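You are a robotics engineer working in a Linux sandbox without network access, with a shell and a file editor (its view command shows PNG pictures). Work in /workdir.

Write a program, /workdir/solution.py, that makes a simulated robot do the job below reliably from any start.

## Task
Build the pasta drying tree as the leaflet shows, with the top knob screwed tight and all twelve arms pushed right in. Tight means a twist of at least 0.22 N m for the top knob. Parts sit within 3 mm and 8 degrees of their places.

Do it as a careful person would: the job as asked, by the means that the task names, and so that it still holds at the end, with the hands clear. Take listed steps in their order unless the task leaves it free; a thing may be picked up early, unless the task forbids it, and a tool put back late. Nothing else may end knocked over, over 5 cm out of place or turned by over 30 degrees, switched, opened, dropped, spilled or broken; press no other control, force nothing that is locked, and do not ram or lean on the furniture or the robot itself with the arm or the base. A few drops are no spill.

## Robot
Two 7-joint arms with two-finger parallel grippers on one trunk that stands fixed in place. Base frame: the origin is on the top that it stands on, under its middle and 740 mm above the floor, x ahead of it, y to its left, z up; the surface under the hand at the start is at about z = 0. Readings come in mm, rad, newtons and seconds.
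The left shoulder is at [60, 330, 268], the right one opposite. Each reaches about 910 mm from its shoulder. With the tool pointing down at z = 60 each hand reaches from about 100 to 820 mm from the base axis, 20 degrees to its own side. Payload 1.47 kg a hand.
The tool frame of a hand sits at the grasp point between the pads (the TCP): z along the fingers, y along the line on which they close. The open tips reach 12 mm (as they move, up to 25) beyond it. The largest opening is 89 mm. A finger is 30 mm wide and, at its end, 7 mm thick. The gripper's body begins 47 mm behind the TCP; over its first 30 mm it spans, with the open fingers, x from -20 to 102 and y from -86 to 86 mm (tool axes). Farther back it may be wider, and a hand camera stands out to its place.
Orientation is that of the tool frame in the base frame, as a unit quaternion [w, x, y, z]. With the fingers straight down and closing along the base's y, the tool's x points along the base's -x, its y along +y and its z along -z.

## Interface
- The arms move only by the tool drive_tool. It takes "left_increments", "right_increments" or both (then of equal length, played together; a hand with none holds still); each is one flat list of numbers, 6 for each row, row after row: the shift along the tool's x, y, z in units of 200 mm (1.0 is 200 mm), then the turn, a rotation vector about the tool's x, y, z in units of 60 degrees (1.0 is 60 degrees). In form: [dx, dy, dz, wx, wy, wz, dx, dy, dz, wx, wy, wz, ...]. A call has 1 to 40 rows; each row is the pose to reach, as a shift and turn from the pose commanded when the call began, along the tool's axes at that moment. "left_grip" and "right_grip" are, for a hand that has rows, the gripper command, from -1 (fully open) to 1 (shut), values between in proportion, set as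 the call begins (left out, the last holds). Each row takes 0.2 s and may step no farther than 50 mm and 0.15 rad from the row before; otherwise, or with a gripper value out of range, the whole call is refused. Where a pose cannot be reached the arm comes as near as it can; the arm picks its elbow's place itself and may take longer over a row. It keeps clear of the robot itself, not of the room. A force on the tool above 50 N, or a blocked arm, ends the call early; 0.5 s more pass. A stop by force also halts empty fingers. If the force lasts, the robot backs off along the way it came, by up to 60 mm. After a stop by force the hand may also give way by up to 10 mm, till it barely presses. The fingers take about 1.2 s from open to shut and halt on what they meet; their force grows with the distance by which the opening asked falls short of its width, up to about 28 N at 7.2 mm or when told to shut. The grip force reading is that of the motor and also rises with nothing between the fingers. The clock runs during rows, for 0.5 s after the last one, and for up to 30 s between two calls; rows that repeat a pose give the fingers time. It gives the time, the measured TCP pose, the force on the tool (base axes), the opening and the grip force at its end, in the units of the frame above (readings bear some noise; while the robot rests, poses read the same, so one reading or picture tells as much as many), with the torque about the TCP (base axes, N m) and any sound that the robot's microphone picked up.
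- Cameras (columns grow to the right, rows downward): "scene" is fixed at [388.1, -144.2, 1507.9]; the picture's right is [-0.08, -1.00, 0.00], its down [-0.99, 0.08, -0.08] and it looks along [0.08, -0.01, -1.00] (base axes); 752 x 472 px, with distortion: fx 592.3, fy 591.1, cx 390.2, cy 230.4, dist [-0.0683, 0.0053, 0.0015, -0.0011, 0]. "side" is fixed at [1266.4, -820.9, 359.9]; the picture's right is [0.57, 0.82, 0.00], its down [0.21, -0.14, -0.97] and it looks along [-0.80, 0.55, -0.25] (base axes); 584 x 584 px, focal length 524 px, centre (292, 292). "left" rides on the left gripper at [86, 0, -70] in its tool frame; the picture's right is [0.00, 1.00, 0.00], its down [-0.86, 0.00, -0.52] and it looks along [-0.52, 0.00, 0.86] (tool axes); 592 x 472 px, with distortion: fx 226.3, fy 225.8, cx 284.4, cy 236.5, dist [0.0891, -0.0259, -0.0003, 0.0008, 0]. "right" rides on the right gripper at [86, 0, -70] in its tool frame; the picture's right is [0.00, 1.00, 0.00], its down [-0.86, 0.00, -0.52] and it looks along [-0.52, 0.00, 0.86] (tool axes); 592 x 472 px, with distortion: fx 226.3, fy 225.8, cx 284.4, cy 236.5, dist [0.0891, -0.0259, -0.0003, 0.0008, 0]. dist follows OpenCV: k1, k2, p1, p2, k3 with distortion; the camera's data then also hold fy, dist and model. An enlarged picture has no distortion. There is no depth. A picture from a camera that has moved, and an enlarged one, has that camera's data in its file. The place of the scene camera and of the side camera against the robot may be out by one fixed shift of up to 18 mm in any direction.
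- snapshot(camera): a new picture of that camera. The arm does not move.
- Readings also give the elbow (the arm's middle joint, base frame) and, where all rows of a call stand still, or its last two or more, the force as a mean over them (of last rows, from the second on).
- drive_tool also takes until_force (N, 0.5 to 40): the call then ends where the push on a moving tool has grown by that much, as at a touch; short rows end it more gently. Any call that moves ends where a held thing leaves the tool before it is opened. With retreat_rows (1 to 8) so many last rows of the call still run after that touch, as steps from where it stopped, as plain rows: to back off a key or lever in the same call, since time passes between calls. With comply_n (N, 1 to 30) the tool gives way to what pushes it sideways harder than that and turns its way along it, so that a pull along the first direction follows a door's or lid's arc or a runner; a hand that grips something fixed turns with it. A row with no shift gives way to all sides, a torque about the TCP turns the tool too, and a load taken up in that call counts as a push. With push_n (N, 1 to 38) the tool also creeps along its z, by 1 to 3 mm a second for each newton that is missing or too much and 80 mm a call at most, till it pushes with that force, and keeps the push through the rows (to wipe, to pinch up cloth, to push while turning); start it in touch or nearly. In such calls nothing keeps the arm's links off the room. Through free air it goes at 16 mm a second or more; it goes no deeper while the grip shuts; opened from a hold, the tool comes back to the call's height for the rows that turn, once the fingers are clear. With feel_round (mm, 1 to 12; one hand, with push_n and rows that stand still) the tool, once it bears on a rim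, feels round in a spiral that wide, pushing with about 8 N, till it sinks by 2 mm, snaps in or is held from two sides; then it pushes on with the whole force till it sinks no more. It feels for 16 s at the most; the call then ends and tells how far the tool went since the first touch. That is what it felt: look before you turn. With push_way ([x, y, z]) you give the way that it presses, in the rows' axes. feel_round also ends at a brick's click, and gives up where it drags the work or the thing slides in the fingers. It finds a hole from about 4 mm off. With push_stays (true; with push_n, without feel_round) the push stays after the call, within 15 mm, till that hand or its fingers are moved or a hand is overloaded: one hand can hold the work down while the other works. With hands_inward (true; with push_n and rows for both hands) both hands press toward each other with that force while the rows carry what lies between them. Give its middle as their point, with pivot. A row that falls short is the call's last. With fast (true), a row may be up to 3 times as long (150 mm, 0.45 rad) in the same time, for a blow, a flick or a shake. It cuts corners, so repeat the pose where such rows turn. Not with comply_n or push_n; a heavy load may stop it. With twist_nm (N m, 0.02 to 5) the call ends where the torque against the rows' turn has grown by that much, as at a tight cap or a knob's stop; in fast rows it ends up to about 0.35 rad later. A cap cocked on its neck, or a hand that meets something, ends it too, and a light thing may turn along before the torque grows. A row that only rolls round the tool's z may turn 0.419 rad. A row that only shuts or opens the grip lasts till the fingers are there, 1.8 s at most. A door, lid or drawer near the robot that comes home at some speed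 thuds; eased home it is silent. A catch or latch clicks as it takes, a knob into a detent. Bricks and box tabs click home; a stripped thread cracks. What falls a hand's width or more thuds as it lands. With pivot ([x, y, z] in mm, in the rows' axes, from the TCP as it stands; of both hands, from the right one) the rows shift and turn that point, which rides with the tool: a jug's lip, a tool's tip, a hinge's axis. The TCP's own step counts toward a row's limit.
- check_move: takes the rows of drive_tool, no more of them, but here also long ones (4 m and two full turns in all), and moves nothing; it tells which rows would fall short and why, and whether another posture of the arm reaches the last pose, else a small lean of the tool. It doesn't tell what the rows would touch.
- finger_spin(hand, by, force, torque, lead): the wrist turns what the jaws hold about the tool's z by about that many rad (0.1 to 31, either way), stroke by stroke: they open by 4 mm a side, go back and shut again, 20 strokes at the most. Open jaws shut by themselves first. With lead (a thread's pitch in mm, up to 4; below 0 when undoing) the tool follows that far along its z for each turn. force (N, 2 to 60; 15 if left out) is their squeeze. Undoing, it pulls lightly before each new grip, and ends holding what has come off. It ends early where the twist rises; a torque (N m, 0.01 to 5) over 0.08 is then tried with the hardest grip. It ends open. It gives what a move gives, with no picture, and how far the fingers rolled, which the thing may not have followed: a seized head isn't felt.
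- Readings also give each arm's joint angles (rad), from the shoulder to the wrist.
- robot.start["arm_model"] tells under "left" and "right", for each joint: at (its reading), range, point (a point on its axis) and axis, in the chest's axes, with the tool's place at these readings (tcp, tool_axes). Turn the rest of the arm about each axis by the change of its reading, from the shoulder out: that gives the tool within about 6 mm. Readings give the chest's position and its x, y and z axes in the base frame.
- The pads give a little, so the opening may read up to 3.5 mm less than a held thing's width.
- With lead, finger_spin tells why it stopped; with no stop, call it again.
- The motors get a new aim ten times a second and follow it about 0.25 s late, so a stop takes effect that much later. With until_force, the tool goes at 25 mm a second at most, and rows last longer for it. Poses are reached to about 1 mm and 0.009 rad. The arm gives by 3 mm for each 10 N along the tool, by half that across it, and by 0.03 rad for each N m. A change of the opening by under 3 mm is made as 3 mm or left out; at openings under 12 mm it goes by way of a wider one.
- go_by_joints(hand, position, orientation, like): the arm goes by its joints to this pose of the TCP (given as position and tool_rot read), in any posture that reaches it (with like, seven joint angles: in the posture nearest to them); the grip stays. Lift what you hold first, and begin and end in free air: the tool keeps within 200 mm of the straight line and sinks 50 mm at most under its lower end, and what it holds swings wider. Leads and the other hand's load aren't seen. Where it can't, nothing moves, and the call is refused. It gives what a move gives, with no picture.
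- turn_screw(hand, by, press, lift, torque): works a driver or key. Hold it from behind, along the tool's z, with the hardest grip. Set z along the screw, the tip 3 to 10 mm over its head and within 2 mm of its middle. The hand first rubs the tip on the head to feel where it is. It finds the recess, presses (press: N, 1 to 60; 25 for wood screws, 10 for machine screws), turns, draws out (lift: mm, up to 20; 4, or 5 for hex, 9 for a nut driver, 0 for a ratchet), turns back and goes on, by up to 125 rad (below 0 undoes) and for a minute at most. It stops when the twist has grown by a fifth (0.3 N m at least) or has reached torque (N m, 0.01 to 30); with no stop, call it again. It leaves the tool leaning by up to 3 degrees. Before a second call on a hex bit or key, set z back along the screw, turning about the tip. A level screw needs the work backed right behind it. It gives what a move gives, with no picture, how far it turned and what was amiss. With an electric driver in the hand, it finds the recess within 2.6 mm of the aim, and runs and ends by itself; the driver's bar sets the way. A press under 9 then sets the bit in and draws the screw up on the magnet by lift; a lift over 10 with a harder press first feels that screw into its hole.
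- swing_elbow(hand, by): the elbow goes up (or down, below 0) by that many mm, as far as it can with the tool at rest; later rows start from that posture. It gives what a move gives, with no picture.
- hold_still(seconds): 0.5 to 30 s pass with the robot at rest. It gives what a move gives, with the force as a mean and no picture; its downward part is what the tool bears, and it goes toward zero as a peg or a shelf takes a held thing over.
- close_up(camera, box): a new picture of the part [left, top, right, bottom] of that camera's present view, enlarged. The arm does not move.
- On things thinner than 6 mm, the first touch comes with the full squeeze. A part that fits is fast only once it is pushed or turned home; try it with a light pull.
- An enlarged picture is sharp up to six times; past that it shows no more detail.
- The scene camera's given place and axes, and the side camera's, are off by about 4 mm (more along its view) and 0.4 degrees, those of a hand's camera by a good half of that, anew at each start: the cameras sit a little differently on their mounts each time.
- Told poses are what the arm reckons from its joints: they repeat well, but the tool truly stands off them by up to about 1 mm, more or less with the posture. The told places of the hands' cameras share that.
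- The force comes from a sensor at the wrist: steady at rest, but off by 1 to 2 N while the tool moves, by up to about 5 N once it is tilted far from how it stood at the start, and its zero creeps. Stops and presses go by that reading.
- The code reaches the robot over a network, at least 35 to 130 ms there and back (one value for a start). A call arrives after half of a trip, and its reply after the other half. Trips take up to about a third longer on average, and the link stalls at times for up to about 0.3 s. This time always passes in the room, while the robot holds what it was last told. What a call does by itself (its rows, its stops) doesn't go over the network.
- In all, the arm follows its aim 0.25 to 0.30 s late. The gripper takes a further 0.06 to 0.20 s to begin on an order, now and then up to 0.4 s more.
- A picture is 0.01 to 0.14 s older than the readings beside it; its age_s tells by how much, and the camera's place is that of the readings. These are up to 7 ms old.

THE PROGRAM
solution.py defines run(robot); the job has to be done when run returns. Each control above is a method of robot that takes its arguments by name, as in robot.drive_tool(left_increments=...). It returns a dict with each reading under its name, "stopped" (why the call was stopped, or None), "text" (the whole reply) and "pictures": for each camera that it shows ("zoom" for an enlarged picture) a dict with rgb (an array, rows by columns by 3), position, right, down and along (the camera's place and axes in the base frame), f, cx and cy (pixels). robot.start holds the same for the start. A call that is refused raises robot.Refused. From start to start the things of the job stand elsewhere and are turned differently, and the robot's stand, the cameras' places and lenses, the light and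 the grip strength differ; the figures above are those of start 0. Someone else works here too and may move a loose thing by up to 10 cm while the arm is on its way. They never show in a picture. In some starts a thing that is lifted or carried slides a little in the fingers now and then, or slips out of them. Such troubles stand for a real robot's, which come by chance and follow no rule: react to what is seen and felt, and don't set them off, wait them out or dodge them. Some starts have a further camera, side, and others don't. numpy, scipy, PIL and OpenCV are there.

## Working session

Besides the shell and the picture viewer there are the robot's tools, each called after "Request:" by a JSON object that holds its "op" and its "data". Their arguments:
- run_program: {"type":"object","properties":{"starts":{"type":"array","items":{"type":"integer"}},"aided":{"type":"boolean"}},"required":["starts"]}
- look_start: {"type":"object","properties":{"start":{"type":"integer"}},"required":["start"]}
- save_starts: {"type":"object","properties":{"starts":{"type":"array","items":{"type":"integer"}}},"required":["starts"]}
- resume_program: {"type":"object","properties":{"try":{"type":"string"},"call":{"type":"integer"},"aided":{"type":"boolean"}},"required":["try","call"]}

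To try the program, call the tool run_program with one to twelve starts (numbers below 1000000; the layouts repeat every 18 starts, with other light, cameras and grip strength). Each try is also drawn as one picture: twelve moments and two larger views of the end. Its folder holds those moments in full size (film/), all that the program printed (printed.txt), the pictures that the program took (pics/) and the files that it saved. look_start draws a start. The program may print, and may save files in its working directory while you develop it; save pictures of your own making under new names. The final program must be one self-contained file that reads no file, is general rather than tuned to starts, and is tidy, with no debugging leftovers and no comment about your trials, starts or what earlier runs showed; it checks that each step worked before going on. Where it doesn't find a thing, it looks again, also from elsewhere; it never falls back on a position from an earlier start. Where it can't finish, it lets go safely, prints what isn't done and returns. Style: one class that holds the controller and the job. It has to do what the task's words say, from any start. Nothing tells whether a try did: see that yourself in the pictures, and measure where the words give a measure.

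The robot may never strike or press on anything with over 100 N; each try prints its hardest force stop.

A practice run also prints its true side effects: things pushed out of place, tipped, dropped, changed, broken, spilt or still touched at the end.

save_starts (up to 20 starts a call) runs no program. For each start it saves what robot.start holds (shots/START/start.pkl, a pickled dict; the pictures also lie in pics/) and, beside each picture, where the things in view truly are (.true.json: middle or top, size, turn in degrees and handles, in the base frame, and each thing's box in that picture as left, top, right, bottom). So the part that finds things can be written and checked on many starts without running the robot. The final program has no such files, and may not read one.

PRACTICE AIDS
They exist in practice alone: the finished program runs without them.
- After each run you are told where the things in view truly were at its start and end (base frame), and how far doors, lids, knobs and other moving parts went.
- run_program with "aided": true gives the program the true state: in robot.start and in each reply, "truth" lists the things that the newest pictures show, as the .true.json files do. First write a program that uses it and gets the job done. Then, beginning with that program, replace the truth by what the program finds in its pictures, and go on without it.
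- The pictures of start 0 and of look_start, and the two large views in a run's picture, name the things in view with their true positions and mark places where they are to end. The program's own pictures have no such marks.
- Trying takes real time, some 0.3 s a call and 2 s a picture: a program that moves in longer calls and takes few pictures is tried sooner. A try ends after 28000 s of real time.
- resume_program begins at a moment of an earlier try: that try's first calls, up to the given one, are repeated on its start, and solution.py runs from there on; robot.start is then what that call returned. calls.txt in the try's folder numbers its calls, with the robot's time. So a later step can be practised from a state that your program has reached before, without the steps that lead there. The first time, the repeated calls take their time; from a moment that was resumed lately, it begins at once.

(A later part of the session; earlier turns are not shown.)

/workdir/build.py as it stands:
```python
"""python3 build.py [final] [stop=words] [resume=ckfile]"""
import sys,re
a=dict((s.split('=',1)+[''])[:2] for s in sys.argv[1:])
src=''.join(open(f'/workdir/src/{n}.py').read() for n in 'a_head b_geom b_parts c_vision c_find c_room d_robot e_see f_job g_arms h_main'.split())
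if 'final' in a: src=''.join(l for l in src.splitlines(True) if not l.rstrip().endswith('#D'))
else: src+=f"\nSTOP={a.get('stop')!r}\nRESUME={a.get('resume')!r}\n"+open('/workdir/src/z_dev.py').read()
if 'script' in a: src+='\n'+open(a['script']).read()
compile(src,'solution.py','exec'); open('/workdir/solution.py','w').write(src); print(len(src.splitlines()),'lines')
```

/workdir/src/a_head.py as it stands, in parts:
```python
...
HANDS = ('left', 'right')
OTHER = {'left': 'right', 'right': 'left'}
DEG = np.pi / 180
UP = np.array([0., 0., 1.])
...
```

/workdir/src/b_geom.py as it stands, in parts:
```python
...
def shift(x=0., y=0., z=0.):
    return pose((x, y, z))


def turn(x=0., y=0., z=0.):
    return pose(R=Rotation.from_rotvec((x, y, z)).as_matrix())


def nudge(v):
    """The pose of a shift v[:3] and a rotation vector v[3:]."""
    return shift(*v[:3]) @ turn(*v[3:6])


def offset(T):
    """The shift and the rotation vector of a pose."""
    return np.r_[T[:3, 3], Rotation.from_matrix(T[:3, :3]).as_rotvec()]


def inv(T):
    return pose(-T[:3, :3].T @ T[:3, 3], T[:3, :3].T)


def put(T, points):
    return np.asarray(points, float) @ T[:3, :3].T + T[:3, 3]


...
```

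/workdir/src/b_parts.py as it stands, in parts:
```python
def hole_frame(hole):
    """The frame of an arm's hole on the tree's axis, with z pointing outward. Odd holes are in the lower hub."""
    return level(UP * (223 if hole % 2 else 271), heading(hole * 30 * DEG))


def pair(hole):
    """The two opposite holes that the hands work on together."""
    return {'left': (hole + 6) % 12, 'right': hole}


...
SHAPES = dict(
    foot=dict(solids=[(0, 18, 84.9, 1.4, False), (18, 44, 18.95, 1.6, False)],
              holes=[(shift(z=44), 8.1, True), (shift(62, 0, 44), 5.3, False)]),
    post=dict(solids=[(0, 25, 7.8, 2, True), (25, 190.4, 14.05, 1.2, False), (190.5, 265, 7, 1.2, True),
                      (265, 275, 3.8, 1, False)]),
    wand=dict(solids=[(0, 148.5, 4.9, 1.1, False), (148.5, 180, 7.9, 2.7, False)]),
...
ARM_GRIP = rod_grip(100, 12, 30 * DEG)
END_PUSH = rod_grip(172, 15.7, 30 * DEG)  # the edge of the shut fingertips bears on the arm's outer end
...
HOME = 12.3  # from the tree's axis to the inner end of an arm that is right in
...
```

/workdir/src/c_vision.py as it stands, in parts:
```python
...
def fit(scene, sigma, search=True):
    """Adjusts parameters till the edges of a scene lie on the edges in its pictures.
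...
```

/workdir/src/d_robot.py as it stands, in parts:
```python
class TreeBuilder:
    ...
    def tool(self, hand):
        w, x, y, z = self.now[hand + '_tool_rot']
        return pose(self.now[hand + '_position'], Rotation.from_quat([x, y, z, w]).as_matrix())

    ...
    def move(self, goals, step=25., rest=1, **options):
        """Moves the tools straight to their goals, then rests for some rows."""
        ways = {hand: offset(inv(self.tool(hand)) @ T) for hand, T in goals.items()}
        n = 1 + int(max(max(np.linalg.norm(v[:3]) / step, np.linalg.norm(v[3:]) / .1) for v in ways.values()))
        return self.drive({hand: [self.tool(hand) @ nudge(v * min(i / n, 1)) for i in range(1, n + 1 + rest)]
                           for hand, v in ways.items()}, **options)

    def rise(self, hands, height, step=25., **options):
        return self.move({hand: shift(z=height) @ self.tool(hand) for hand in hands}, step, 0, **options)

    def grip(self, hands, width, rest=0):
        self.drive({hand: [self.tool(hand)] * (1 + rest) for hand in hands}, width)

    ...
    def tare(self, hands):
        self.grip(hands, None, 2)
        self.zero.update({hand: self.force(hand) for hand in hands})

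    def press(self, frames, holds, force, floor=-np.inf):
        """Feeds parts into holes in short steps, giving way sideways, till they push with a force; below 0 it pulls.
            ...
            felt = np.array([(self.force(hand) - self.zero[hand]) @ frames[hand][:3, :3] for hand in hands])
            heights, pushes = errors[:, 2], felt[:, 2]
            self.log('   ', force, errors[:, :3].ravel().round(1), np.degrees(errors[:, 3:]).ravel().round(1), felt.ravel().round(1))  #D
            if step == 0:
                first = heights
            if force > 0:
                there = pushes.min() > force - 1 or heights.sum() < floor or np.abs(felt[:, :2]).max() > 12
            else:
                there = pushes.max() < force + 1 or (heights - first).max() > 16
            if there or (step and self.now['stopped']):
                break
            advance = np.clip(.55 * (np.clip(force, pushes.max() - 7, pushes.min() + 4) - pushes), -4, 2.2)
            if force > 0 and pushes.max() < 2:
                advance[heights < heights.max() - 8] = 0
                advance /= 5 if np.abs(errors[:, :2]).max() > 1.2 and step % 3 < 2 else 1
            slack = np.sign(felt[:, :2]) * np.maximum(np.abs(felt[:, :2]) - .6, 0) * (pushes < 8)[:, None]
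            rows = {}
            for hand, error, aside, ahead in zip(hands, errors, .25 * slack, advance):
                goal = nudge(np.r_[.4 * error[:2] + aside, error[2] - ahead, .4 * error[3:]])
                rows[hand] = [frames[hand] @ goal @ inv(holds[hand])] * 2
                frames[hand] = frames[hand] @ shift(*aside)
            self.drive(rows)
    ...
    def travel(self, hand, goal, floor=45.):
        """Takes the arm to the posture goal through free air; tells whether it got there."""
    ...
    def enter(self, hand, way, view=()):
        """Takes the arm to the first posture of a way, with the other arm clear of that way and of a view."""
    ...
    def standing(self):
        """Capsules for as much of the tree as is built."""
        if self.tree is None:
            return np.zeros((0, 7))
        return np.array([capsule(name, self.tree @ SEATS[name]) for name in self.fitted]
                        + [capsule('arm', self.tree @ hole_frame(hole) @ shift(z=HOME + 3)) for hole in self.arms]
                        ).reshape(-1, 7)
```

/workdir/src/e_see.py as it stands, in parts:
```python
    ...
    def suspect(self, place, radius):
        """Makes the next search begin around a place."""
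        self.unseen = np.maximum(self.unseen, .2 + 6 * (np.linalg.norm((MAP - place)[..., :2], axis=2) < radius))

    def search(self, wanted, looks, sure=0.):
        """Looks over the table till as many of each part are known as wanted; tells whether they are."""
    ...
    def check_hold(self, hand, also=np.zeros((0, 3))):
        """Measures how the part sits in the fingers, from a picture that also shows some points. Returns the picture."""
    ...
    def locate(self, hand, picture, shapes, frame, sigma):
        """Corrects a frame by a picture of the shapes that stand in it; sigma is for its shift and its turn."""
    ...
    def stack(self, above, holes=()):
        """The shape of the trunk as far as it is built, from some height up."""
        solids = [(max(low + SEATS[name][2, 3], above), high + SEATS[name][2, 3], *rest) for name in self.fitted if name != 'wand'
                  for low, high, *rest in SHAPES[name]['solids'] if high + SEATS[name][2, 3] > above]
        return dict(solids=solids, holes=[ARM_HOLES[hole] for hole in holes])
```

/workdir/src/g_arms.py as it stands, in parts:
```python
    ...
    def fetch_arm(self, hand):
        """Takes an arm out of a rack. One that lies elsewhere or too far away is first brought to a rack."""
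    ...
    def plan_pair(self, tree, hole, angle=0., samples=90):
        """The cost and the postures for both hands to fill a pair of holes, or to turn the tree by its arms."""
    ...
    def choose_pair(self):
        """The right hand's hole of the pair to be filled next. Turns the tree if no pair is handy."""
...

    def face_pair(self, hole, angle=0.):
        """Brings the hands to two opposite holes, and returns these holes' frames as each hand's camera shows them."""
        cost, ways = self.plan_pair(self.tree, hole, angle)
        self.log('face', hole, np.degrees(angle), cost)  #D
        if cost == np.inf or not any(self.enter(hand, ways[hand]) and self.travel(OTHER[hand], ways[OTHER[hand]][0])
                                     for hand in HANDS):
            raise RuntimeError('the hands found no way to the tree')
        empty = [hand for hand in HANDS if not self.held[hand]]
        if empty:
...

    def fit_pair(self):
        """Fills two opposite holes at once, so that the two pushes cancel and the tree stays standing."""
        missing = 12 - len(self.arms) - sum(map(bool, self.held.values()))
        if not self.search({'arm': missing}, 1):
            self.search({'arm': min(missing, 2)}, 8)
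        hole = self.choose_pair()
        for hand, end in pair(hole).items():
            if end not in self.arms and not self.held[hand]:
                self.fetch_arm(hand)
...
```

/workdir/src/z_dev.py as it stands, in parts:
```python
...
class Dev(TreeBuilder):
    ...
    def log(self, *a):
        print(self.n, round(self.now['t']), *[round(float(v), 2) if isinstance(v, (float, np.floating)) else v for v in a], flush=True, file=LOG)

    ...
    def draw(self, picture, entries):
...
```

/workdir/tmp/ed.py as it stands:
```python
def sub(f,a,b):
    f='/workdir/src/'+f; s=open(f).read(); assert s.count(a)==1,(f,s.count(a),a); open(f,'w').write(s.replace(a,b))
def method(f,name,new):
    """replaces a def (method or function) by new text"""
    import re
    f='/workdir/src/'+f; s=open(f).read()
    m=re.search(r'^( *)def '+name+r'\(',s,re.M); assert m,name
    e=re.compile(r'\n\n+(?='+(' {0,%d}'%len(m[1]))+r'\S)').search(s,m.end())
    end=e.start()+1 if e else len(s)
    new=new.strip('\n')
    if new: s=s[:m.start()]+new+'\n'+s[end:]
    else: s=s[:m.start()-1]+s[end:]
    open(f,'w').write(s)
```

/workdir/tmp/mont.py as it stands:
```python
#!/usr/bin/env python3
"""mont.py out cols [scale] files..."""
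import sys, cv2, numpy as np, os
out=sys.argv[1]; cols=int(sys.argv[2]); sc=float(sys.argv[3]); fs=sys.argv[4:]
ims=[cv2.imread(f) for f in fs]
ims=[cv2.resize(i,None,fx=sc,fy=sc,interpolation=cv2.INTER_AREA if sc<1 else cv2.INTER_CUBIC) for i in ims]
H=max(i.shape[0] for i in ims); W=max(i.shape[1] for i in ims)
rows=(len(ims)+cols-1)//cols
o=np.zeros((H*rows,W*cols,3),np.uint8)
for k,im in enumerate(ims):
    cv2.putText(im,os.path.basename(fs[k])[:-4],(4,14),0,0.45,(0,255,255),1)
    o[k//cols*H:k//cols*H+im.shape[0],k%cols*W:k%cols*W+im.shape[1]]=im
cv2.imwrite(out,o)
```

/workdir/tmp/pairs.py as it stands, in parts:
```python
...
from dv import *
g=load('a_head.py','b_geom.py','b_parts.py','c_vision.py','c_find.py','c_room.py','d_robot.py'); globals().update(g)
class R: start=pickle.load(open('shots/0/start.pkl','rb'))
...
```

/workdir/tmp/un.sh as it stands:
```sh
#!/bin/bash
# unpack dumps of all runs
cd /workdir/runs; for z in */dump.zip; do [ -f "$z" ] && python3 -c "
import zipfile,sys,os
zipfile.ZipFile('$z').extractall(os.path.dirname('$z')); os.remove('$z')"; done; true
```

Request:
{"op": "resume_program", "data": {"try": "017_start40", "call": 343, "aided": true}}

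```text
start 40: the program ran to its end; ended at 969 s after 352 calls; force stops 0; side effects: none; picture: runs/022_start40/film.png
truly, at the start (base frame, mm): marble foot middle [348.0, -279.0, 22.0], turned 6.0 degrees; beech post middle [437.0, -50.0, 30.0], turned 51.0 degrees; noodle wand middle [417.0, -102.0, 21.0], turned 51.0 degrees; beech spacer middle [211.0, -90.0, 10.0], turned -163.0 degrees; cherry hub middle [500.0, -369.0, 14.0], turned -143.0 degrees; drying arm middle [713.0, -340.0, 22.0], turned 138.0 degrees; drying arm middle [689.0, -367.0, 22.0], turned 138.0 degrees; drying arm middle [665.0, -394.0, 22.0], turned 138.0 degrees; drying arm middle [641.0, -421.0, 22.0], turned 138.0 degrees; drying arm middle [617.0, -448.0, 22.0], turned 138.0 degrees; drying arm middle [593.0, -475.0, 22.0], turned 138.0 degrees; walnut hub middle [610.0, -211.0, 14.0], turned 118.0 degrees; drying arm middle [288.0, 123.0, 22.0], turned 115.0 degrees; drying arm middle [255.0, 108.0, 22.0], turned 115.0 degrees; drying arm middle [221.0, 93.0, 22.0], turned 115.0 degrees; drying arm middle [188.0, 78.0, 22.0], turned 115.0 degrees
truly, at the end (base frame, mm): marble foot middle [348.0, -279.0, 22.0], turned 6.0 degrees; beech post middle [348.0, -279.0, 157.0], turned -114.0 degrees; noodle wand middle [405.0, -304.0, 108.0], turned 73.0 degrees; beech spacer middle [349.0, -279.0, 247.0], turned -94.0 degrees; cherry hub middle [348.0, -279.0, 223.0], turned -171.0 degrees; drying arm middle [713.0, -340.0, 22.0], turned 138.0 degrees; drying arm middle [690.0, -367.0, 22.0], turned 138.0 degrees; drying arm middle [665.0, -394.0, 22.0], turned 138.0 degrees; drying arm middle [641.0, -421.0, 22.0], turned 138.0 degrees; drying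 arm middle [617.0, -448.0, 22.0], turned 138.0 degrees; drying arm middle [314.0, -369.0, 216.0], turned -110.0 degrees; walnut hub middle [348.0, -279.0, 271.0], turned 66.0 degrees; drying arm middle [287.0, 123.0, 22.0], turned 115.0 degrees; drying arm middle [254.0, 108.0, 22.0], turned 115.0 degrees; drying arm middle [221.0, 92.0, 22.0], turned 115.0 degrees; drying arm middle [383.0, -189.0, 217.0], turned -111.0 degrees
Could not push in 12 arms: two arms are not right in
Could not push in 12 arms: two arms are not right in
Could not push in 12 arms: two arms are not right in
Could not push in 12 arms: two arms are not right in
Could not push in 12 arms: two arms are not right in
Could not push in 12 arms: two arms are not right in
Could not push in 12 arms: two arms are not right in
Not done: push in 12 arms
```

```bash
cd /workdir; tmp/un.sh; cut -c1-150 runs/022_start40/log.txt | awk '/face/{p=1} p{print} /Could not/{if(p)exit}' | awk '{gsub(/\[ */,"["); gsub(/  +/," "); print}' | awk -F'[][]' '{if (NF>5) print $1, $2, "|", $6; else print}' | head -90; ls runs/022_start40/pic0* | head -12
```

```text
366 592 face 9 0.0 2.37
377 610 hold left arm  0.16 0.25 -0.  | 0.83
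377 610 locate left  -0.01 -1.02 -0.09 | 0.94 0.83
378 610 hold right arm  -0.51 -0.12 0.  | 0.74
378 610 locate right  -0.37 -0.35 -0.14 | 0.97 0.8 
380 613 6  -0. -1. 33.2 0.2 -0.1 33.2 | 0. 0. 0. 0. 0. 0.
381 614 6  -0.1 -0. 30.9 0.6 0.1 30.5 | 0.1 0. -0.2 -0.2 -0.1 -0.2
382 615 6  -0.4 -0.2 28.9 -0.5 0.9 28.6 | 0. -0.1 0. -0.1 -0.3 -0.2
383 616 6  0.6 0.7 27. -0. -0.1 26.3 | 0.1 0. 0. 0.1 -0.6 -0.4
384 618 6  -0.8 0.2 24.7 -0.1 0.1 24.2 | 0.4 0.5 0.1 0.4 -0.1 -0.3
385 619 6  -1. -0.3 24. 0.1 -0. 22.7 | 0.4 0.6 2.3 0.2 -0.2 2.2
386 620 6  -1.2 -1. 24.7 0.1 0.1 22.  | 0.6 0.9 6.9 0.5 -0.3 6.6
386 620 24  -1.2 -1. 24.7 0.1 0.1 22.  | 0.6 0.9 6.9 0.5 -0.3 6.6
387 621 24  -1.7 -0.9 25.4 0.7 0.1 20.9 | 0.4 0.6 9.7 -0.2 0.3 9.8
388 622 24  -2.6 -0.9 26. 1.5 0.3 20.3 | 1. 0.5 13.4 0.8 0. 13.4
389 623 24  -2.1 -0.9 26.8 0.8 0. 19.4 | 0.8 0.2 16.9 0.8 0.7 17.5
390 624 24  -2. -1.4 27.7 0.4 0.3 18.5 | 0. -0.6 19.8 0.3 0.5 20.9
391 625 24  -2.6 -1.6 27.6 0.7 0.3 18.3 | 0.6 -0.3 23. 0.5 0.6 23.9
393 625 -3  -2.6 -1.6 27.6 0.7 0.3 18.3 | 0.6 -0.3 23. 0.5 0.6 23.9
394 626 -3  0. 0.8 25.6 -1.6 0.3 19.6 | -1.2 -0.9 16.2 -0.6 0.6 16.8
395 627 -3  1.1 1.1 24.7 -2.1 -0. 20.7 | -2.1 -0.8 10.1 -1.6 1.1 10.6
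396 628 -3  3.2 2.2 22.8 -2.5 0.1 22.3 | -2.7 -1.1 3.7 -2.5 1.1 3.4
397 629 -3  4.7 2.3 21.3 -1.3 -0.3 24.1 | -2.3 0. -2.9 -1.9 1.2 -3.3
401 636 32  0.4 0.6 31.2 2.1 -0.2 34.3 | 0. 0. 0. 0. 0. 0.
402 638 32  -0.6 -1.1 31.2 2.1 -0.5 34.4 | -0.1 0. -0.3 -0.2 0.1 0.1
403 639 32  0.6 -0.1 31.2 0.8 0.4 33.3 | 0.4 -0.1 0. 0.4 0.1 -0.3
404 640 32  -0.4 1. 28.7 -0.3 -0. 31.2 | 0.2 -0.1 -0.1 0.2 0. 0.2
405 641 32  -0.1 -0.5 26.7 -0.5 0.2 29.3 | 0.1 -0.1 0. 0.4 -0.2 -0.1
406 642 32  -0. -0.5 24.7 -0.7 -0.3 26.8 | 0.1 -0.1 0.4 0.6 -0.1 -0.4
407 643 32  0.2 1.2 22.8 0. 0. 24.6 | 0.1 0.3 0.9 0.3 0.6 0.5
408 644 32  -0.2 -1.3 21.1 0.2 0.4 22.8 | 0. 0.4 2.2 0.7 0.1 0.5
409 645 32  -0.7 0.8 20. -0.7 -1.5 20.8 | 0.1 -0.1 2.5 -0.1 0. 0.4
410 646 32  0.3 0.9 19.1 0.2 0.1 18.3 | 0.2 0.2 3.2 0.1 -0.1 0.3
411 647 32  0.1 -0.4 19.1 0.7 0.5 15.8 | 0.1 0.3 3.5 0.2 0.3 0.4
412 648 32  0.1 -0.3 18.9 -0.2 0.4 13.7 | 0.1 0.1 3.1 -0.3 0.1 -0.2
413 649 32  0. -0.3 19. 0.1 -0.5 11.9 | 0.1 0. 3.5 0.2 0.4 0.8
414 650 32  0.2 0.3 17.8 0.2 0.5 9.1 | 0.1 0. 4. 0.2 0.2 0.2
415 651 32  0.2 0.3 17.9 0.5 0.3 7.2 | -0.1 0.3 4. 0.1 0.5 0.7
416 652 32  -0.7 -1. 17.9 -0.8 -0.3 5.  | -0. -0.1 4. 0.4 0.2 -0.2
417 653 32  0.3 -0.9 18. -0.4 -0.4 2.5 | 0.1 0.1 4.1 0.2 0.1 0.2
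418 654 32  -0.3 -0.8 17.8 -0.3 0.7 0.7 | 0.1 0. 4.1 0.1 -0.1 0.2
419 656 32  -0.7 0.8 17.8 0.9 -0.7 -1.6 | 0.3 -0.1 4.2 0.3 0. 0.1
419 656 0  -0.7 0.8 17.8 0.9 -0.7 -1.6 | 0.3 -0.1 4.2 0.3 0. 0.1
420 656 0  0.7 -0.3 18.5 -0. 0.5 -1.5 | 0.4 -0.1 2.5 0.1 0.2 -0.2
421 658 0  1.1 -0.1 19.5 -0. 0.5 -1.5 | -0.1 0. 1.9 0.1 0.1 -0.2
422 659 0  -0. -0. 20.5 -0. 0.5 -1.5 | -0.1 0.1 0.9 0.1 0. -0.2
424 662 pressed [17.81 -1.59] 16.21 [4.17 0.1 ]
Could not push in 12 arms: two arms are not right in
runs/022_start40/pic0350.pkl
runs/022_start40/pic0361.pkl
runs/022_start40/pic0377.pkl
runs/022_start40/pic0378.pkl
runs/022_start40/pic0392.pkl
runs/022_start40/pic0393.pkl
runs/022_start40/pic0435.pkl
runs/022_start40/pic0436.pkl
runs/022_start40/pic0450.pkl
runs/022_start40/pic0451.pkl
runs/022_start40/pic0480.pkl
runs/022_start40/pic0481.pkl
```

```bash
cd /workdir; python3 - <<'E'
import sys; sys.path.insert(0,'tmp')
from ed import *
method('g_arms.py','face_pair','''
    def locate_hub(self, hand, picture, hole):
        """The tree's frame as a picture of a hole's hub shows it."""
        hub, holes = shift(z=hole_frame(hole)[2, 3]), range(hole % 2, 12, 2)
        shapes = [(self.stack(hub[2, 3] - 20, [h for h in holes if h not in self.arms]), inv(hub))]
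        shapes += [(SHAPES['arm'], inv(hub) @ hole_frame(h) @ shift(z=HOME)) for h in holes if self.arms.get(h)]
        return self.locate(hand, picture, shapes, self.tree @ hub, [4, 4, .5, .01, .01, .05]) @ inv(hub)

    def around_hole(self, hole, out):
        """Points that frame a hub and the line out of one of its holes."""
        return put(self.tree @ hole_frame(hole), [(x, y, z) for x in (-36, 36) for y in (-16, 16) for z in (-25, out)])

    def face_pair(self, hole, angle=0.):
        """Brings the hands to two opposite holes, and returns these holes' frames as each hand's camera shows them.

        An empty hand takes hold of the arm in its hole."""
        cost, ways = self.plan_pair(self.tree, hole, angle)
        self.log('face', hole, np.degrees(angle), cost)  #D
        if cost == np.inf or not any(self.enter(hand, ways[hand]) and self.travel(OTHER[hand], ways[OTHER[hand]][0])
                                     for hand in HANDS):
            raise RuntimeError('the hands found no way to the tree')
        empty = [hand for hand in HANDS if not self.held[hand]]
        if empty:
            self.grip(empty, 38)
        self.go({hand: self.tree @ hole_frame(end) @ (shift(z=45) if self.held[hand] else shift(0, 45, 30)) @ ARM_GRIP
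                 for hand, end in pair(hole).items()}, 15)
        trees = {}
        for hand, end in pair(hole).items():
            points = self.around_hole(end, 190)
            picture = self.check_hold(hand, points) if self.held[hand] else self.picture(hand, points)
            trees[hand] = self.locate_hub(hand, picture, end)
        self.tree = trees['left'] @ nudge(offset(inv(trees['left']) @ trees['right']) / 2)
        self.tree[2, 3] = 0
        frames = {hand: trees[hand] @ hole_frame(end) for hand, end in pair(hole).items()}
        if empty:
            sag = {hand: 0 if self.arms[pair(hole)[hand]] else 6 for hand in empty}
            self.go({hand: frames[hand] @ shift(0, 25, HOME) @ ARM_GRIP for hand in empty})
            self.move({hand: frames[hand] @ shift(0, -sag[hand], HOME) @ ARM_GRIP for hand in empty}, 5, until_force=4)
            self.tare(empty)
            self.grip(empty, 0, 1)
            self.move({hand: frames[hand] @ shift(z=HOME) @ ARM_GRIP for hand in empty}, 3)
        return frames
''')
method('g_arms.py','fit_pair','''
    def start_pair(self, hole):
        """Sticks the held arms into two opposite holes and presses them as far as the fingers' friction allows."""
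        frames = self.face_pair(hole)
        holds = {hand: inv(self.tool(hand)) @ frames[hand] @ shift(z=HOME) for hand in HANDS}
        # The camera is least sure of a tilt about this point, so the tip feels for its hole that way.
        pivot = shift(0, 35, 75)
        for tilt in np.array([0, 1, -1, 2, -2, 3, -3, 4, -4]) * 1.5 * DEG:
            loose = [hand for hand in HANDS if self.held[hand]]
            if loose:
                holds.update({hand: self.held[hand][1] @ pivot @ turn(x=tilt) @ inv(pivot) for hand in loose})
                self.go({hand: frames[hand] @ shift(z=33) @ inv(holds[hand]) for hand in loose}, 6)
                self.tare(loose)
                self.press(frames, holds, 8, 2 * HOME)
                for (hand, end), pull in zip(pair(hole).items(), self.press(frames, holds, -3)[1]):
                    if hand in loose and pull < -1.2:
                        self.held[hand], self.arms[end] = None, False
        loose = [hand for hand in HANDS if self.held[hand]]
        if loose:
            self.move({hand: frames[hand] @ shift(z=48) @ inv(holds[hand]) for hand in loose}, 6)
        else:
            self.press(frames, holds, 30, 2 * HOME - 2)
            self.press(frames, holds, 0)
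        if len(loose) < 2:
            self.grip([hand for hand in HANDS if hand not in loose], 38, 1)
        if loose:
            self.rise(HANDS, 75, 15)
            raise RuntimeError('an arm did not go into its hole')

    def inspect_pair(self, hole):
        """Measures two opposite arms from two places each, ending behind them. Returns the holes' frames and the arms' poses."""
        def placed(x, out):
            return frames[hand] @ shift(z=26) @ turn(x=x[1] + (out - HOME) / 130, y=x[2]) @ shift(z=out + x[0] - 26)

        pictures, frames, poses = {hand: [] for hand in HANDS}, {}, {}
        for place in (shift(0, 20, 32) @ ARM_GRIP, shift(z=42) @ END_PUSH):
            self.go({hand: self.tree @ hole_frame(end) @ place for hand, end in pair(hole).items()}, 15)
            for hand, end in pair(hole).items():
                pictures[hand].append(self.picture(hand, self.around_hole(end, 185)))
        for hand, end in pair(hole).items():
            tree = self.locate_hub(hand, pictures[hand][0], end)
            frames[hand] = tree @ hole_frame(end)
            fits = [(*fit(lambda x: [entry for picture in pictures[hand] for entry in (
                (SHAPES['arm'], placed(x, out), picture), (self.stack(200), tree, picture))], [4, .035, .025]), out)
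                    for out in (HOME, 22)]
            x, share, out = max(fits, key=lambda f: f[1][::2].mean())
            poses[hand] = placed(x, out)
            self.log('inspect', hand, [(offset(inv(frames[hand]) @ placed(x, out))[2:5] * (1, 57.3, 57.3), share) for x, share, out in fits])  #D
            for picture in pictures[hand]:  #D
                self.draw(picture, [(SHAPES['arm'], poses[hand])])  #D
            if share[::2].mean() < .45:
                del self.arms[end]
                self.suspect(put(frames[hand], 90 * UP), 200)
        if not all(end in self.arms for end in pair(hole).values()):
            self.rise(HANDS, 70)
            raise RuntimeError('an arm is missing from its hole')
        return frames, poses

    def finish_pair(self, hole):
        """Pushes two opposite arms right in with the fingertips, lifting their sagging ends first."""
        frames, poses = self.inspect_pair(hole)
        holds = dict.fromkeys(HANDS, inv(END_PUSH))
        self.grip(HANDS, 0)
        self.go({hand: poses[hand] @ shift(z=5) @ END_PUSH for hand in HANDS}, 8)
        self.tare(HANDS)
        self.press(poses, holds, 4, -12)
        self.move({hand: frames[hand] @ shift(z=(inv(frames[hand]) @ self.tool(hand) @ holds[hand])[2, 3]) @ END_PUSH
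                   for hand in HANDS}, 3)
        radii, pushes = self.press(frames, holds, 40, 2 * HOME - 8)
        self.press(frames, holds, 0)
        self.move({hand: frames[hand] @ shift(0, 5, 40) @ END_PUSH for hand in HANDS}, 10, 0)
        self.rise(HANDS, 70)
        self.log('pressed', radii, radii.sum(), pushes)  #D
        if radii.sum() > 2 * HOME + 2.5 or pushes.min() < 30:
            raise RuntimeError('two arms are not right in')
        self.arms.update(dict.fromkeys(pair(hole).values(), True))

    def fit_pair(self):
        """Fills two opposite holes at once, so that the two pushes cancel and the tree stays standing."""
        missing = 12 - len(self.arms) - sum(map(bool, self.held.values()))
        if not self.search({'arm': missing}, 1):
            self.search({'arm': min(missing, 2)}, 8)
        hole = self.choose_pair()
        for hand, end in pair(hole).items():
            if end not in self.arms and not self.held[hand]:
                self.fetch_arm(hand)
        self.start_pair(hole)
        self.finish_pair(hole)
''')
sub('d_robot.py','''    def rise(self''','''    def go(self, goals, step=25., **options):
        """A move that has to arrive."""
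        self.move(goals, step, **options)
        for hand, T in goals.items():
            if np.abs(offset(inv(T) @ self.tool(hand)) * np.repeat([1, 100], 3)).max() > 5:
                raise RuntimeError(f'the {hand} hand did not get to its place')

    def rise(self''')
sub('d_robot.py',"heights.max() - 8] = 0","heights.max() - 4] = 0")
sub('d_robot.py',"(heights - first).max() > 16","(heights - first).max() > 13")
E
cat > tmp/lp.sh <<'E'
#!/bin/bash
# lp.sh run from to : log with compact press rows, between call numbers
awk -v a=$2 -v b=$3 '($1+0>=a && $1+0<=b) || (/^[A-Z]/ && n>=a && n<=b) {print} $1+0>0{n=$1}' /workdir/runs/$1/log.txt | awk '{gsub(/\[ */,"["); gsub(/  +/," "); print}' | awk -F'[][]' '{if ($1 ~ /^[0-9]+ [0-9]+ -?[0-9]+ $/) print $1, $2, "|", $6; else print}' | cut -c1-${4:-190}
E
chmod +x tmp/lp.sh; python3 build.py resume=/workdir/runs/017_start40/ck0343.pkl
```

```text
1872 lines
```

Request:
{"op": "resume_program", "data": {"try": "017_start40", "call": 343, "aided": true}}

```text
start 40: the program ran to its end; ended at 1079 s after 455 calls; force stops 0; side effects: none; picture: runs/023_start40/film.png
truly, at the start (base frame, mm): marble foot middle [348.0, -279.0, 22.0], turned 6.0 degrees; beech post middle [437.0, -50.0, 30.0], turned 51.0 degrees; noodle wand middle [417.0, -102.0, 21.0], turned 51.0 degrees; beech spacer middle [211.0, -90.0, 10.0], turned -163.0 degrees; cherry hub middle [500.0, -369.0, 14.0], turned -143.0 degrees; drying arm middle [713.0, -340.0, 22.0], turned 138.0 degrees; drying arm middle [689.0, -367.0, 22.0], turned 138.0 degrees; drying arm middle [665.0, -394.0, 22.0], turned 138.0 degrees; drying arm middle [641.0, -421.0, 22.0], turned 138.0 degrees; drying arm middle [617.0, -448.0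, 22.0], turned 138.0 degrees; drying arm middle [593.0, -475.0, 22.0], turned 138.0 degrees; walnut hub middle [610.0, -211.0, 14.0], turned 118.0 degrees; drying arm middle [288.0, 123.0, 22.0], turned 115.0 degrees; drying arm middle [255.0, 108.0, 22.0], turned 115.0 degrees; drying arm middle [221.0, 93.0, 22.0], turned 115.0 degrees; drying arm middle [188.0, 78.0, 22.0], turned 115.0 degrees
truly, at the end (base frame, mm): marble foot middle [348.0, -279.0, 22.0], turned 6.0 degrees; beech post middle [348.0, -279.0, 157.0], turned -114.0 degrees; noodle wand middle [405.0, -304.0, 108.0], turned 73.0 degrees; beech spacer middle [348.0, -279.0, 247.0], turned -97.0 degrees; cherry hub middle [348.0, -279.0, 223.0], turned -174.0 degrees; drying arm middle [713.0, -340.0, 22.0], turned 138.0 degrees; drying arm middle [689.0, -367.0, 22.0], turned 138.0 degrees; drying arm middle [665.0, -394.0, 22.0], turned 138.0 degrees; drying arm middle [641.0, -421.0, 22.0], turned 138.0 degrees; drying arm middle [617.0, -448.0, 22.0], turned 138.0 degrees; drying arm middle [311.0, -359.0, 222.0], turned -116.0 degrees; walnut hub middle [348.0, -279.0, 271.0], turned 66.0 degrees; drying arm middle [287.0, 123.0, 22.0], turned 115.0 degrees; drying arm middle [255.0, 108.0, 22.0], turned 115.0 degrees; drying arm middle [221.0, 92.0, 22.0], turned 115.0 degrees; drying arm middle [384.0, -198.0, 222.0], turned -114.0 degrees
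Could not push in 12 arms: two arms are not right in
Could not push in 12 arms: two arms are not right in
Could not push in 12 arms: two arms are not right in
Could not push in 12 arms: two arms are not right in
Could not push in 12 arms: two arms are not right in
Could not push in 12 arms: two arms are not right in
Could not push in 12 arms: two arms are not right in
Not done: push in 12 arms
```

```bash
cd /workdir; tmp/un.sh; tmp/lp.sh 023_start40 378 450 200 | cut -c5-; grep "pressed\|inspect" runs/023_start40/log.txt | tail -n +4| cut -c1-60
```

```text
613 8  -0.4 0.5 33.1 0. 0.4 33.5 | 0. 0. 0. 0. 0. 0.
614 8  -0.2 -0.7 30.8 0.3 -0.6 31.1 | 0. 0.1 -0.2 -0.5 0. 0.1
616 8  1.1 0.6 27.7 -0.6 0.3 29.2 | -0.2 -0.1 -0.1 -0.4 -0.3 0.3
616 8  -0.2 -0.2 26.6 0.6 -0.1 27.1 | -0.2 0.6 -0. -0.3 0.1 0.5
618 8  -0.1 -0.4 24.3 0.5 -0. 25.1 | -0.1 -0.1 -0.2 0. 0.4 0. 
619 8  -0.5 -0.5 23.5 0.1 -0.1 23.5 | 0.4 0.3 2.3 0.1 0.7 2.9
620 8  -1.6 0. 23.2 0.2 0.2 23.5 | 0.7 -0.3 5.9 0.7 -0.6 6.1
621 8  -1.9 -0. 24.2 0.4 0.2 22.7 | -0.2 0.4 7.9 -0.2 -0.2 8.6
621 -3  -1.9 -0. 24.2 0.4 0.2 22.7 | -0.2 0.4 7.9 -0.2 -0.2 8.6
622 -3  0.6 0.3 22.6 -1.7 0.2 24.3 | -1.9 0. 1.4 -1.2 0.7 1.8
623 -3  2.2 0.9 21.7 -1.6 0.1 25.4 | -2.6 -0.8 -3.7 -2. 1.1 -3.1
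623 30  2.2 0.9 21.7 -1.6 0.1 25.4 | -2.6 -0.8 -3.7 -2. 1.1 -3.1
624 30  1.1 0.5 21.7 0.2 -0.2 25.3 | -0.8 0.3 -2.6 -0.9 1.2 -2.2
625 30  -0.1 -0.1 21.9 1.2 -0.3 24.9 | -0.1 -0.2 1. 0.1 -0.4 1.7
626 30  -1. -0.1 22.1 1.9 -0.2 24.6 | 0.6 0.5 5.1 0.5 -0.2 5.7
627 30  -0.9 -0.4 22.6 1.3 0.1 24.  | 1.4 1. 8.4 1.5 -0.2 9. 
628 30  -1.6 -0.3 23.4 1.1 0. 23.3 | 1.8 1.3 13. 1.5 -0.7 13.5
629 30  -2.2 -0.3 23.9 0.8 0.4 22.5 | 1.9 1.6 16.2 1.6 0. 16.7
630 30  -2.8 -0.8 24.4 0.2 0.9 21.8 | 1.5 1.9 19.3 1.3 -0.6 19.3
632 30  -3. -1. 25. 0.3 0.5 20.3 | 0.1 1. 21.5 0.5 0.1 22.5
632 30  -1.8 -0.9 21.5 -1.2 -0.6 17.8 | -0.7 0.4 19.8 -0.5 0. 19.5
634 30  -2.1 -1.3 22.3 -0.7 -0.4 16.4 | -1.5 -0.1 22.1 -1.2 -0.5 22.6
635 30  -0.8 -0.6 19.1 -0.8 -0.2 14.4 | -1.4 -0.7 21.6 -1.1 -0.8 22.2
636 30  -1.5 -0.6 19.3 -0.2 -0.1 13.4 | -1.7 -0.1 24.5 -1.7 0.2 25.7
637 30  0.8 0.1 16.5 0.2 0.7 11.3 | -1.2 -0.4 23.9 -0.5 -0.2 24.4
638 30  0.9 0.3 14.1 0.7 0.1 10.1 | -0.1 -0.2 24. -0. 0.1 24.5
639 30  0.1 0.3 12.7 0.9 -0.1 8.4 | 0.6 0.9 26.2 0.7 -0.4 26.7
639 0  0.1 0.3 12.7 0.9 -0.1 8.4 | 0.6 0.9 26.2 0.7 -0.4 26.7
640 0  1.8 1. 11.3 -0.9 0.2 9.4 | -0.4 0.5 18.8 0.1 0.3 19.1
641 0  3. 0.9 10.1 -1.4 0.1 11.  | -1.5 -0.5 11.7 -1. 0.2 11.6
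642 0  3.4 1.4 9.1 -1.3 -0.1 12.2 | -1.8 -0.4 5.4 -1.5 1.7 5.2
643 0  3.5 1.3 7.6 -0.6 -0.3 13.4 | -2.2 0.3 0.5 -1.7 0.7 -1.3
648 locate left [-0.14 -0.47 -0.31] [-0.14 -0.12 0. ] [0.86]
648 inspect left [(array([21.38, 1.42, 1.12]), array([0.76, 0.91, 0.94, 0. ])), (array([21.42, 1.5 , 1.12]), array([0.76, 0.91, 0.95, 0. ]))]
648 locate right [-0.24 0.07 -0.33] [0.14 -0.07 0. ] [0.9]
648 inspect right [(array([12.51, -0.58, 1.1 ]), array([0.78, 0.91, 0.79, 0. ])), (array([12.57, -0.48, 1.1 ]), array([0.78, 0.91, 0.79, 0. ]))]
654 4  0.8 -0.2 5.8 -0.2 0.9 4.2 | 0. 0. 0. 0. 0. 0.
655 4  0. -0.3 4.4 -0.1 -0.6 2.7 | -0. -0.3 1.2 -0.1 -0. 1.5
656 4  -1.8 -0.6 4.6 0.8 -0.1 2.1 | 0.2 0.1 3.8 -0.4 0.1 4. 
657 40  0.7 0.5 25.8 -0.7 -0.5 15.2 | -0. -0.4 3.3 -0.1 -0.2 3.8
658 40  -1. -0.3 26. -0.6 0.7 14.4 | 0. -0.2 6.7 -0.2 0.2 7.2
659 40  -1.6 -0.8 26.4 -0.1 0.7 13.8 | -0. -0.6 10. -0.1 0.2 10.5
660 40  -2.4 -1.3 27. 1.7 0.5 12.9 | 0.1 -0.4 13.8 -0.3 0.5 14.6
661 40  -3.1 -0.1 27. 0.7 0.4 12.6 | 0.1 -0.2 17.4 -0. 0.5 17.6
662 40  -2.6 -1. 27.8 1.4 0. 12.1 | -0. -0.3 19.8 -0.2 1.3 20.4
664 40  -2.7 -1.2 28.1 0.5 0.2 11.4 | -0.2 -0.1 23.8 -0.2 1.2 25. 
664 40  -2.5 0.4 28.2 1.2 -0.1 11.4 | -0.4 0.1 26.7 0. 1.7 28.3
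666 40  -1.2 -1.3 27. 0.4 0.2 10.6 | -0.4 0. 27.2 -0.2 2.2 29.6
667 40  0.7 0.2 24.1 0.8 0.6 9.8 | -0.4 0.2 27.3 0.1 2.3 30.8
668 40  0.4 -0.3 22.4 0.3 0.1 10.  | -0.6 0.2 27. 0.4 2. 30.3
669 40  -0.6 -0.5 21.6 0.7 -0. 10.  | -0.2 0.1 29.3 -0.1 1.7 31.9
670 40  -2.3 0.2 21.6 -0.1 -0.6 9.9 | -0.4 0. 31.3 -0.3 1.7 34.1
671 40  -2.2 -0.7 21.4 0.9 -0.2 10.1 | -0.2 0.2 33.9 -0.2 1.8 36.5
672 40  -1. -0.8 21. -0.5 0.1 10.5 | -0.2 0.1 35.7 0.1 1.2 37.9
673 40  -2.4 -1.1 21.1 0. -0.3 10.3 | -0.1 0.2 38.7 -0.1 2. 41.3
674 40  -0.8 -0.4 20.5 0.1 1. 10.7 | -0.1 0.3 39. -0.3 1.5 40.6
674 0  -0.8 -0.4 20.5 0.1 1. 10.7 | -0.1 0.3 39. -0.3 1.5 40.6
675 0  2.2 1.1 19. 0.6 -0.2 12.5 | -0. 0.7 33.9 -0.1 1.3 34.4
676 0  4.1 1.7 17.4 -0.4 -0.5 13.7 | -0. 0.9 27.7 0.1 1.3 28.6
677 0  4.1 1.7 16.5 -1.3 -0.1 15.3 | -0. 0.1 22.2 0.2 0.5 22.5
678 0  3.7 1.3 15.2 -2.5 -0.1 16.4 | 0.1 0.6 16.2 -0.2 0.1 15.7
679 0  3.5 0.2 14.5 -1.9 0.3 17.3 | 0. 0.6 10.3 -0.2 0.3 9.9
680 0  4.3 2.8 13.4 -1.5 -0.4 19.1 | -0.1 0.7 4.7 -0.1 0.4 3.9
681 0  2.9 0.3 13.1 -0.8 -0.9 19.5 | -0.1 0.3 1. -0.2 0.6 0.5
682 0  2. 0.3 13.8 -0.2 -0.4 20.5 | 0.3 0. 0.3 -0.3 0.3 0.1
685 pressed [20.46 10.75] 31.21 [39.01 40.62]
d not push in 12 arms: two arms are not right in
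685 == push in 12 arms cpu 3 real 273
685 pair 9 -115 2.81
685 face 9 0.0 1.6
483 728 inspect left [(array([12.63, -0.59,  0.09]), array([
483 728 inspect right [(array([12.22, -1.82,  0.57]), array(
501 751 pressed [9.85 2.73] 12.58 [3.28 2.09]
535 788 inspect left [(array([12.48,  0.83, -0.52]), array([
535 788 inspect right [(array([12.73, -0.43, -0.15]), array(
562 819 pressed [20.73 11.44] 32.17 [39.06 39.95]
592 850 inspect left [(array([13.03,  0.32,  0.81]), array([
592 850 inspect right [(array([13.05,  0.6 ,  1.55]), array(
619 882 pressed [20.44 10.58] 31.02 [39.48 41.03]
651 915 inspect left [(array([12.71, -0.33, -0.23]), array([
651 915 inspect right [(array([12.55, -1.47, -0.03]), array(
678 946 pressed [20.41 11.26] 31.67 [39.33 40.77]
709 980 inspect left [(array([12.94,  0.44,  0.5 ]), array([
709 980 inspect right [(array([12.57, -0.65,  0.4 ]), array(
739 1014 pressed [20.74 10.66] 31.4 [39.01 40.57]
770 1047 inspect left [(array([12.76, -0.09,  0.67]), array(
770 1047 inspect right [(array([12.38, -1.91,  0.93]), array
798 1079 pressed [20.83 11.32] 32.15 [39.45 40.72]
```

```bash
cd /workdir; tmp/lp.sh 023_start40 486 497 200 | cut -c5-; cd runs/023_start40; python3 ../../tmp/mont.py /workdir/tmp/m.jpg 2 0.9 $(ls fit0448* | sed -n '2,3p;5,6p')
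```

```text
734 4  0.4 -2. 5.2 -0.4 0.4 4.6 | 0. 0. 0. 0. 0. 0.
735 4  -0.2 0.1 4.6 -0.5 0.7 4.7 | 0.3 0.3 -0. -0.1 0.3 0.1
736 4  -0.5 0.6 2.4 0.9 0.1 2.7 | 0.1 0.8 1. -0.3 0.7 0.4
737 4  0.2 -0.1 0.7 0. 1.2 0.6 | 0.2 0.4 0.7 -0.1 0.1 0.2
738 4  -0.4 -0. 0.6 -0.9 -0.2 -0.1 | 0.1 0.5 1. -0.3 0.6 0.8
739 4  -0.5 -0.5 -0.5 -0.9 -0.7 -1.9 | 0.2 0.8 2. -0.6 1. 1.2
740 4  1. -0.3 -1.4 1.1 -0.5 -2.9 | -0. 1.3 2.7 -0.3 1.3 0.7
741 4  -0.2 -0. -1.8 0.5 0.5 -5.2 | -0.1 1.4 3.7 -0.5 1.2 1.4
742 4  -0.3 -0.2 -1.9 -0.3 0.6 -6.2 | 0.1 1.3 3.5 -0.2 1.3 1.3
743 4  0.7 0.8 -2.1 0.2 -0.8 -7.7 | 0.1 1.7 4.1 -0.1 1.6 2.6
744 4  0.2 0.2 -2.1 0.4 -0.8 -8.3 | 0.3 1. 3. -0.3 1.4 1.8
745 4  -0.4 0.4 -2.7 -1.5 0.2 -9.4 | 0.2 0.9 3.8 -0.5 1. 1.2ls: cannot access 'fit0448*': No such file or directory
Traceback (most recent call last):
  File "/workdir/runs/023_start40/../../tmp/mont.py", line 7, in <module>
    H=max(i.shape[0] for i in ims); W=max(i.shape[1] for i in ims)
ValueError: max() iterable argument is empty
```

View /workdir/tmp/m.jpg

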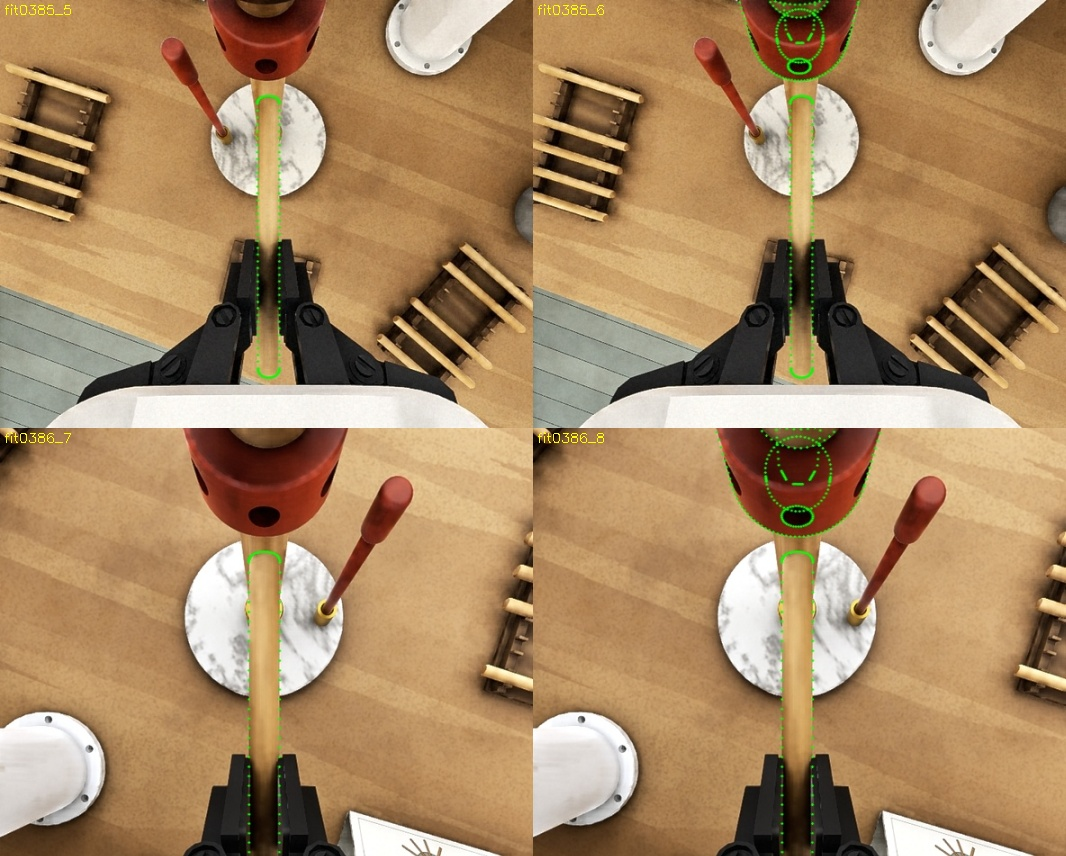

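```bash
cd /workdir/runs/023_start40; ls fit04* | tr '\n' ' '; python3 ../../tmp/mont.py /workdir/tmp/m.jpg 2 0.9 $(ls -tr fit0483* | head -6 | sort | tr '\n' ' ')
```

```text
fit0414_0.jpg fit0414_1.jpg fit0414_2.jpg fit0414_3.jpg fit0414_8.jpg fit0414_9.jpg fit0457_4.jpg fit0458_5.jpg fit0483_0.jpg fit0483_1.jpg fit0483_6.jpg fit0483_7.jpg fit0483_8.jpg fit0483_9.jpg 
```

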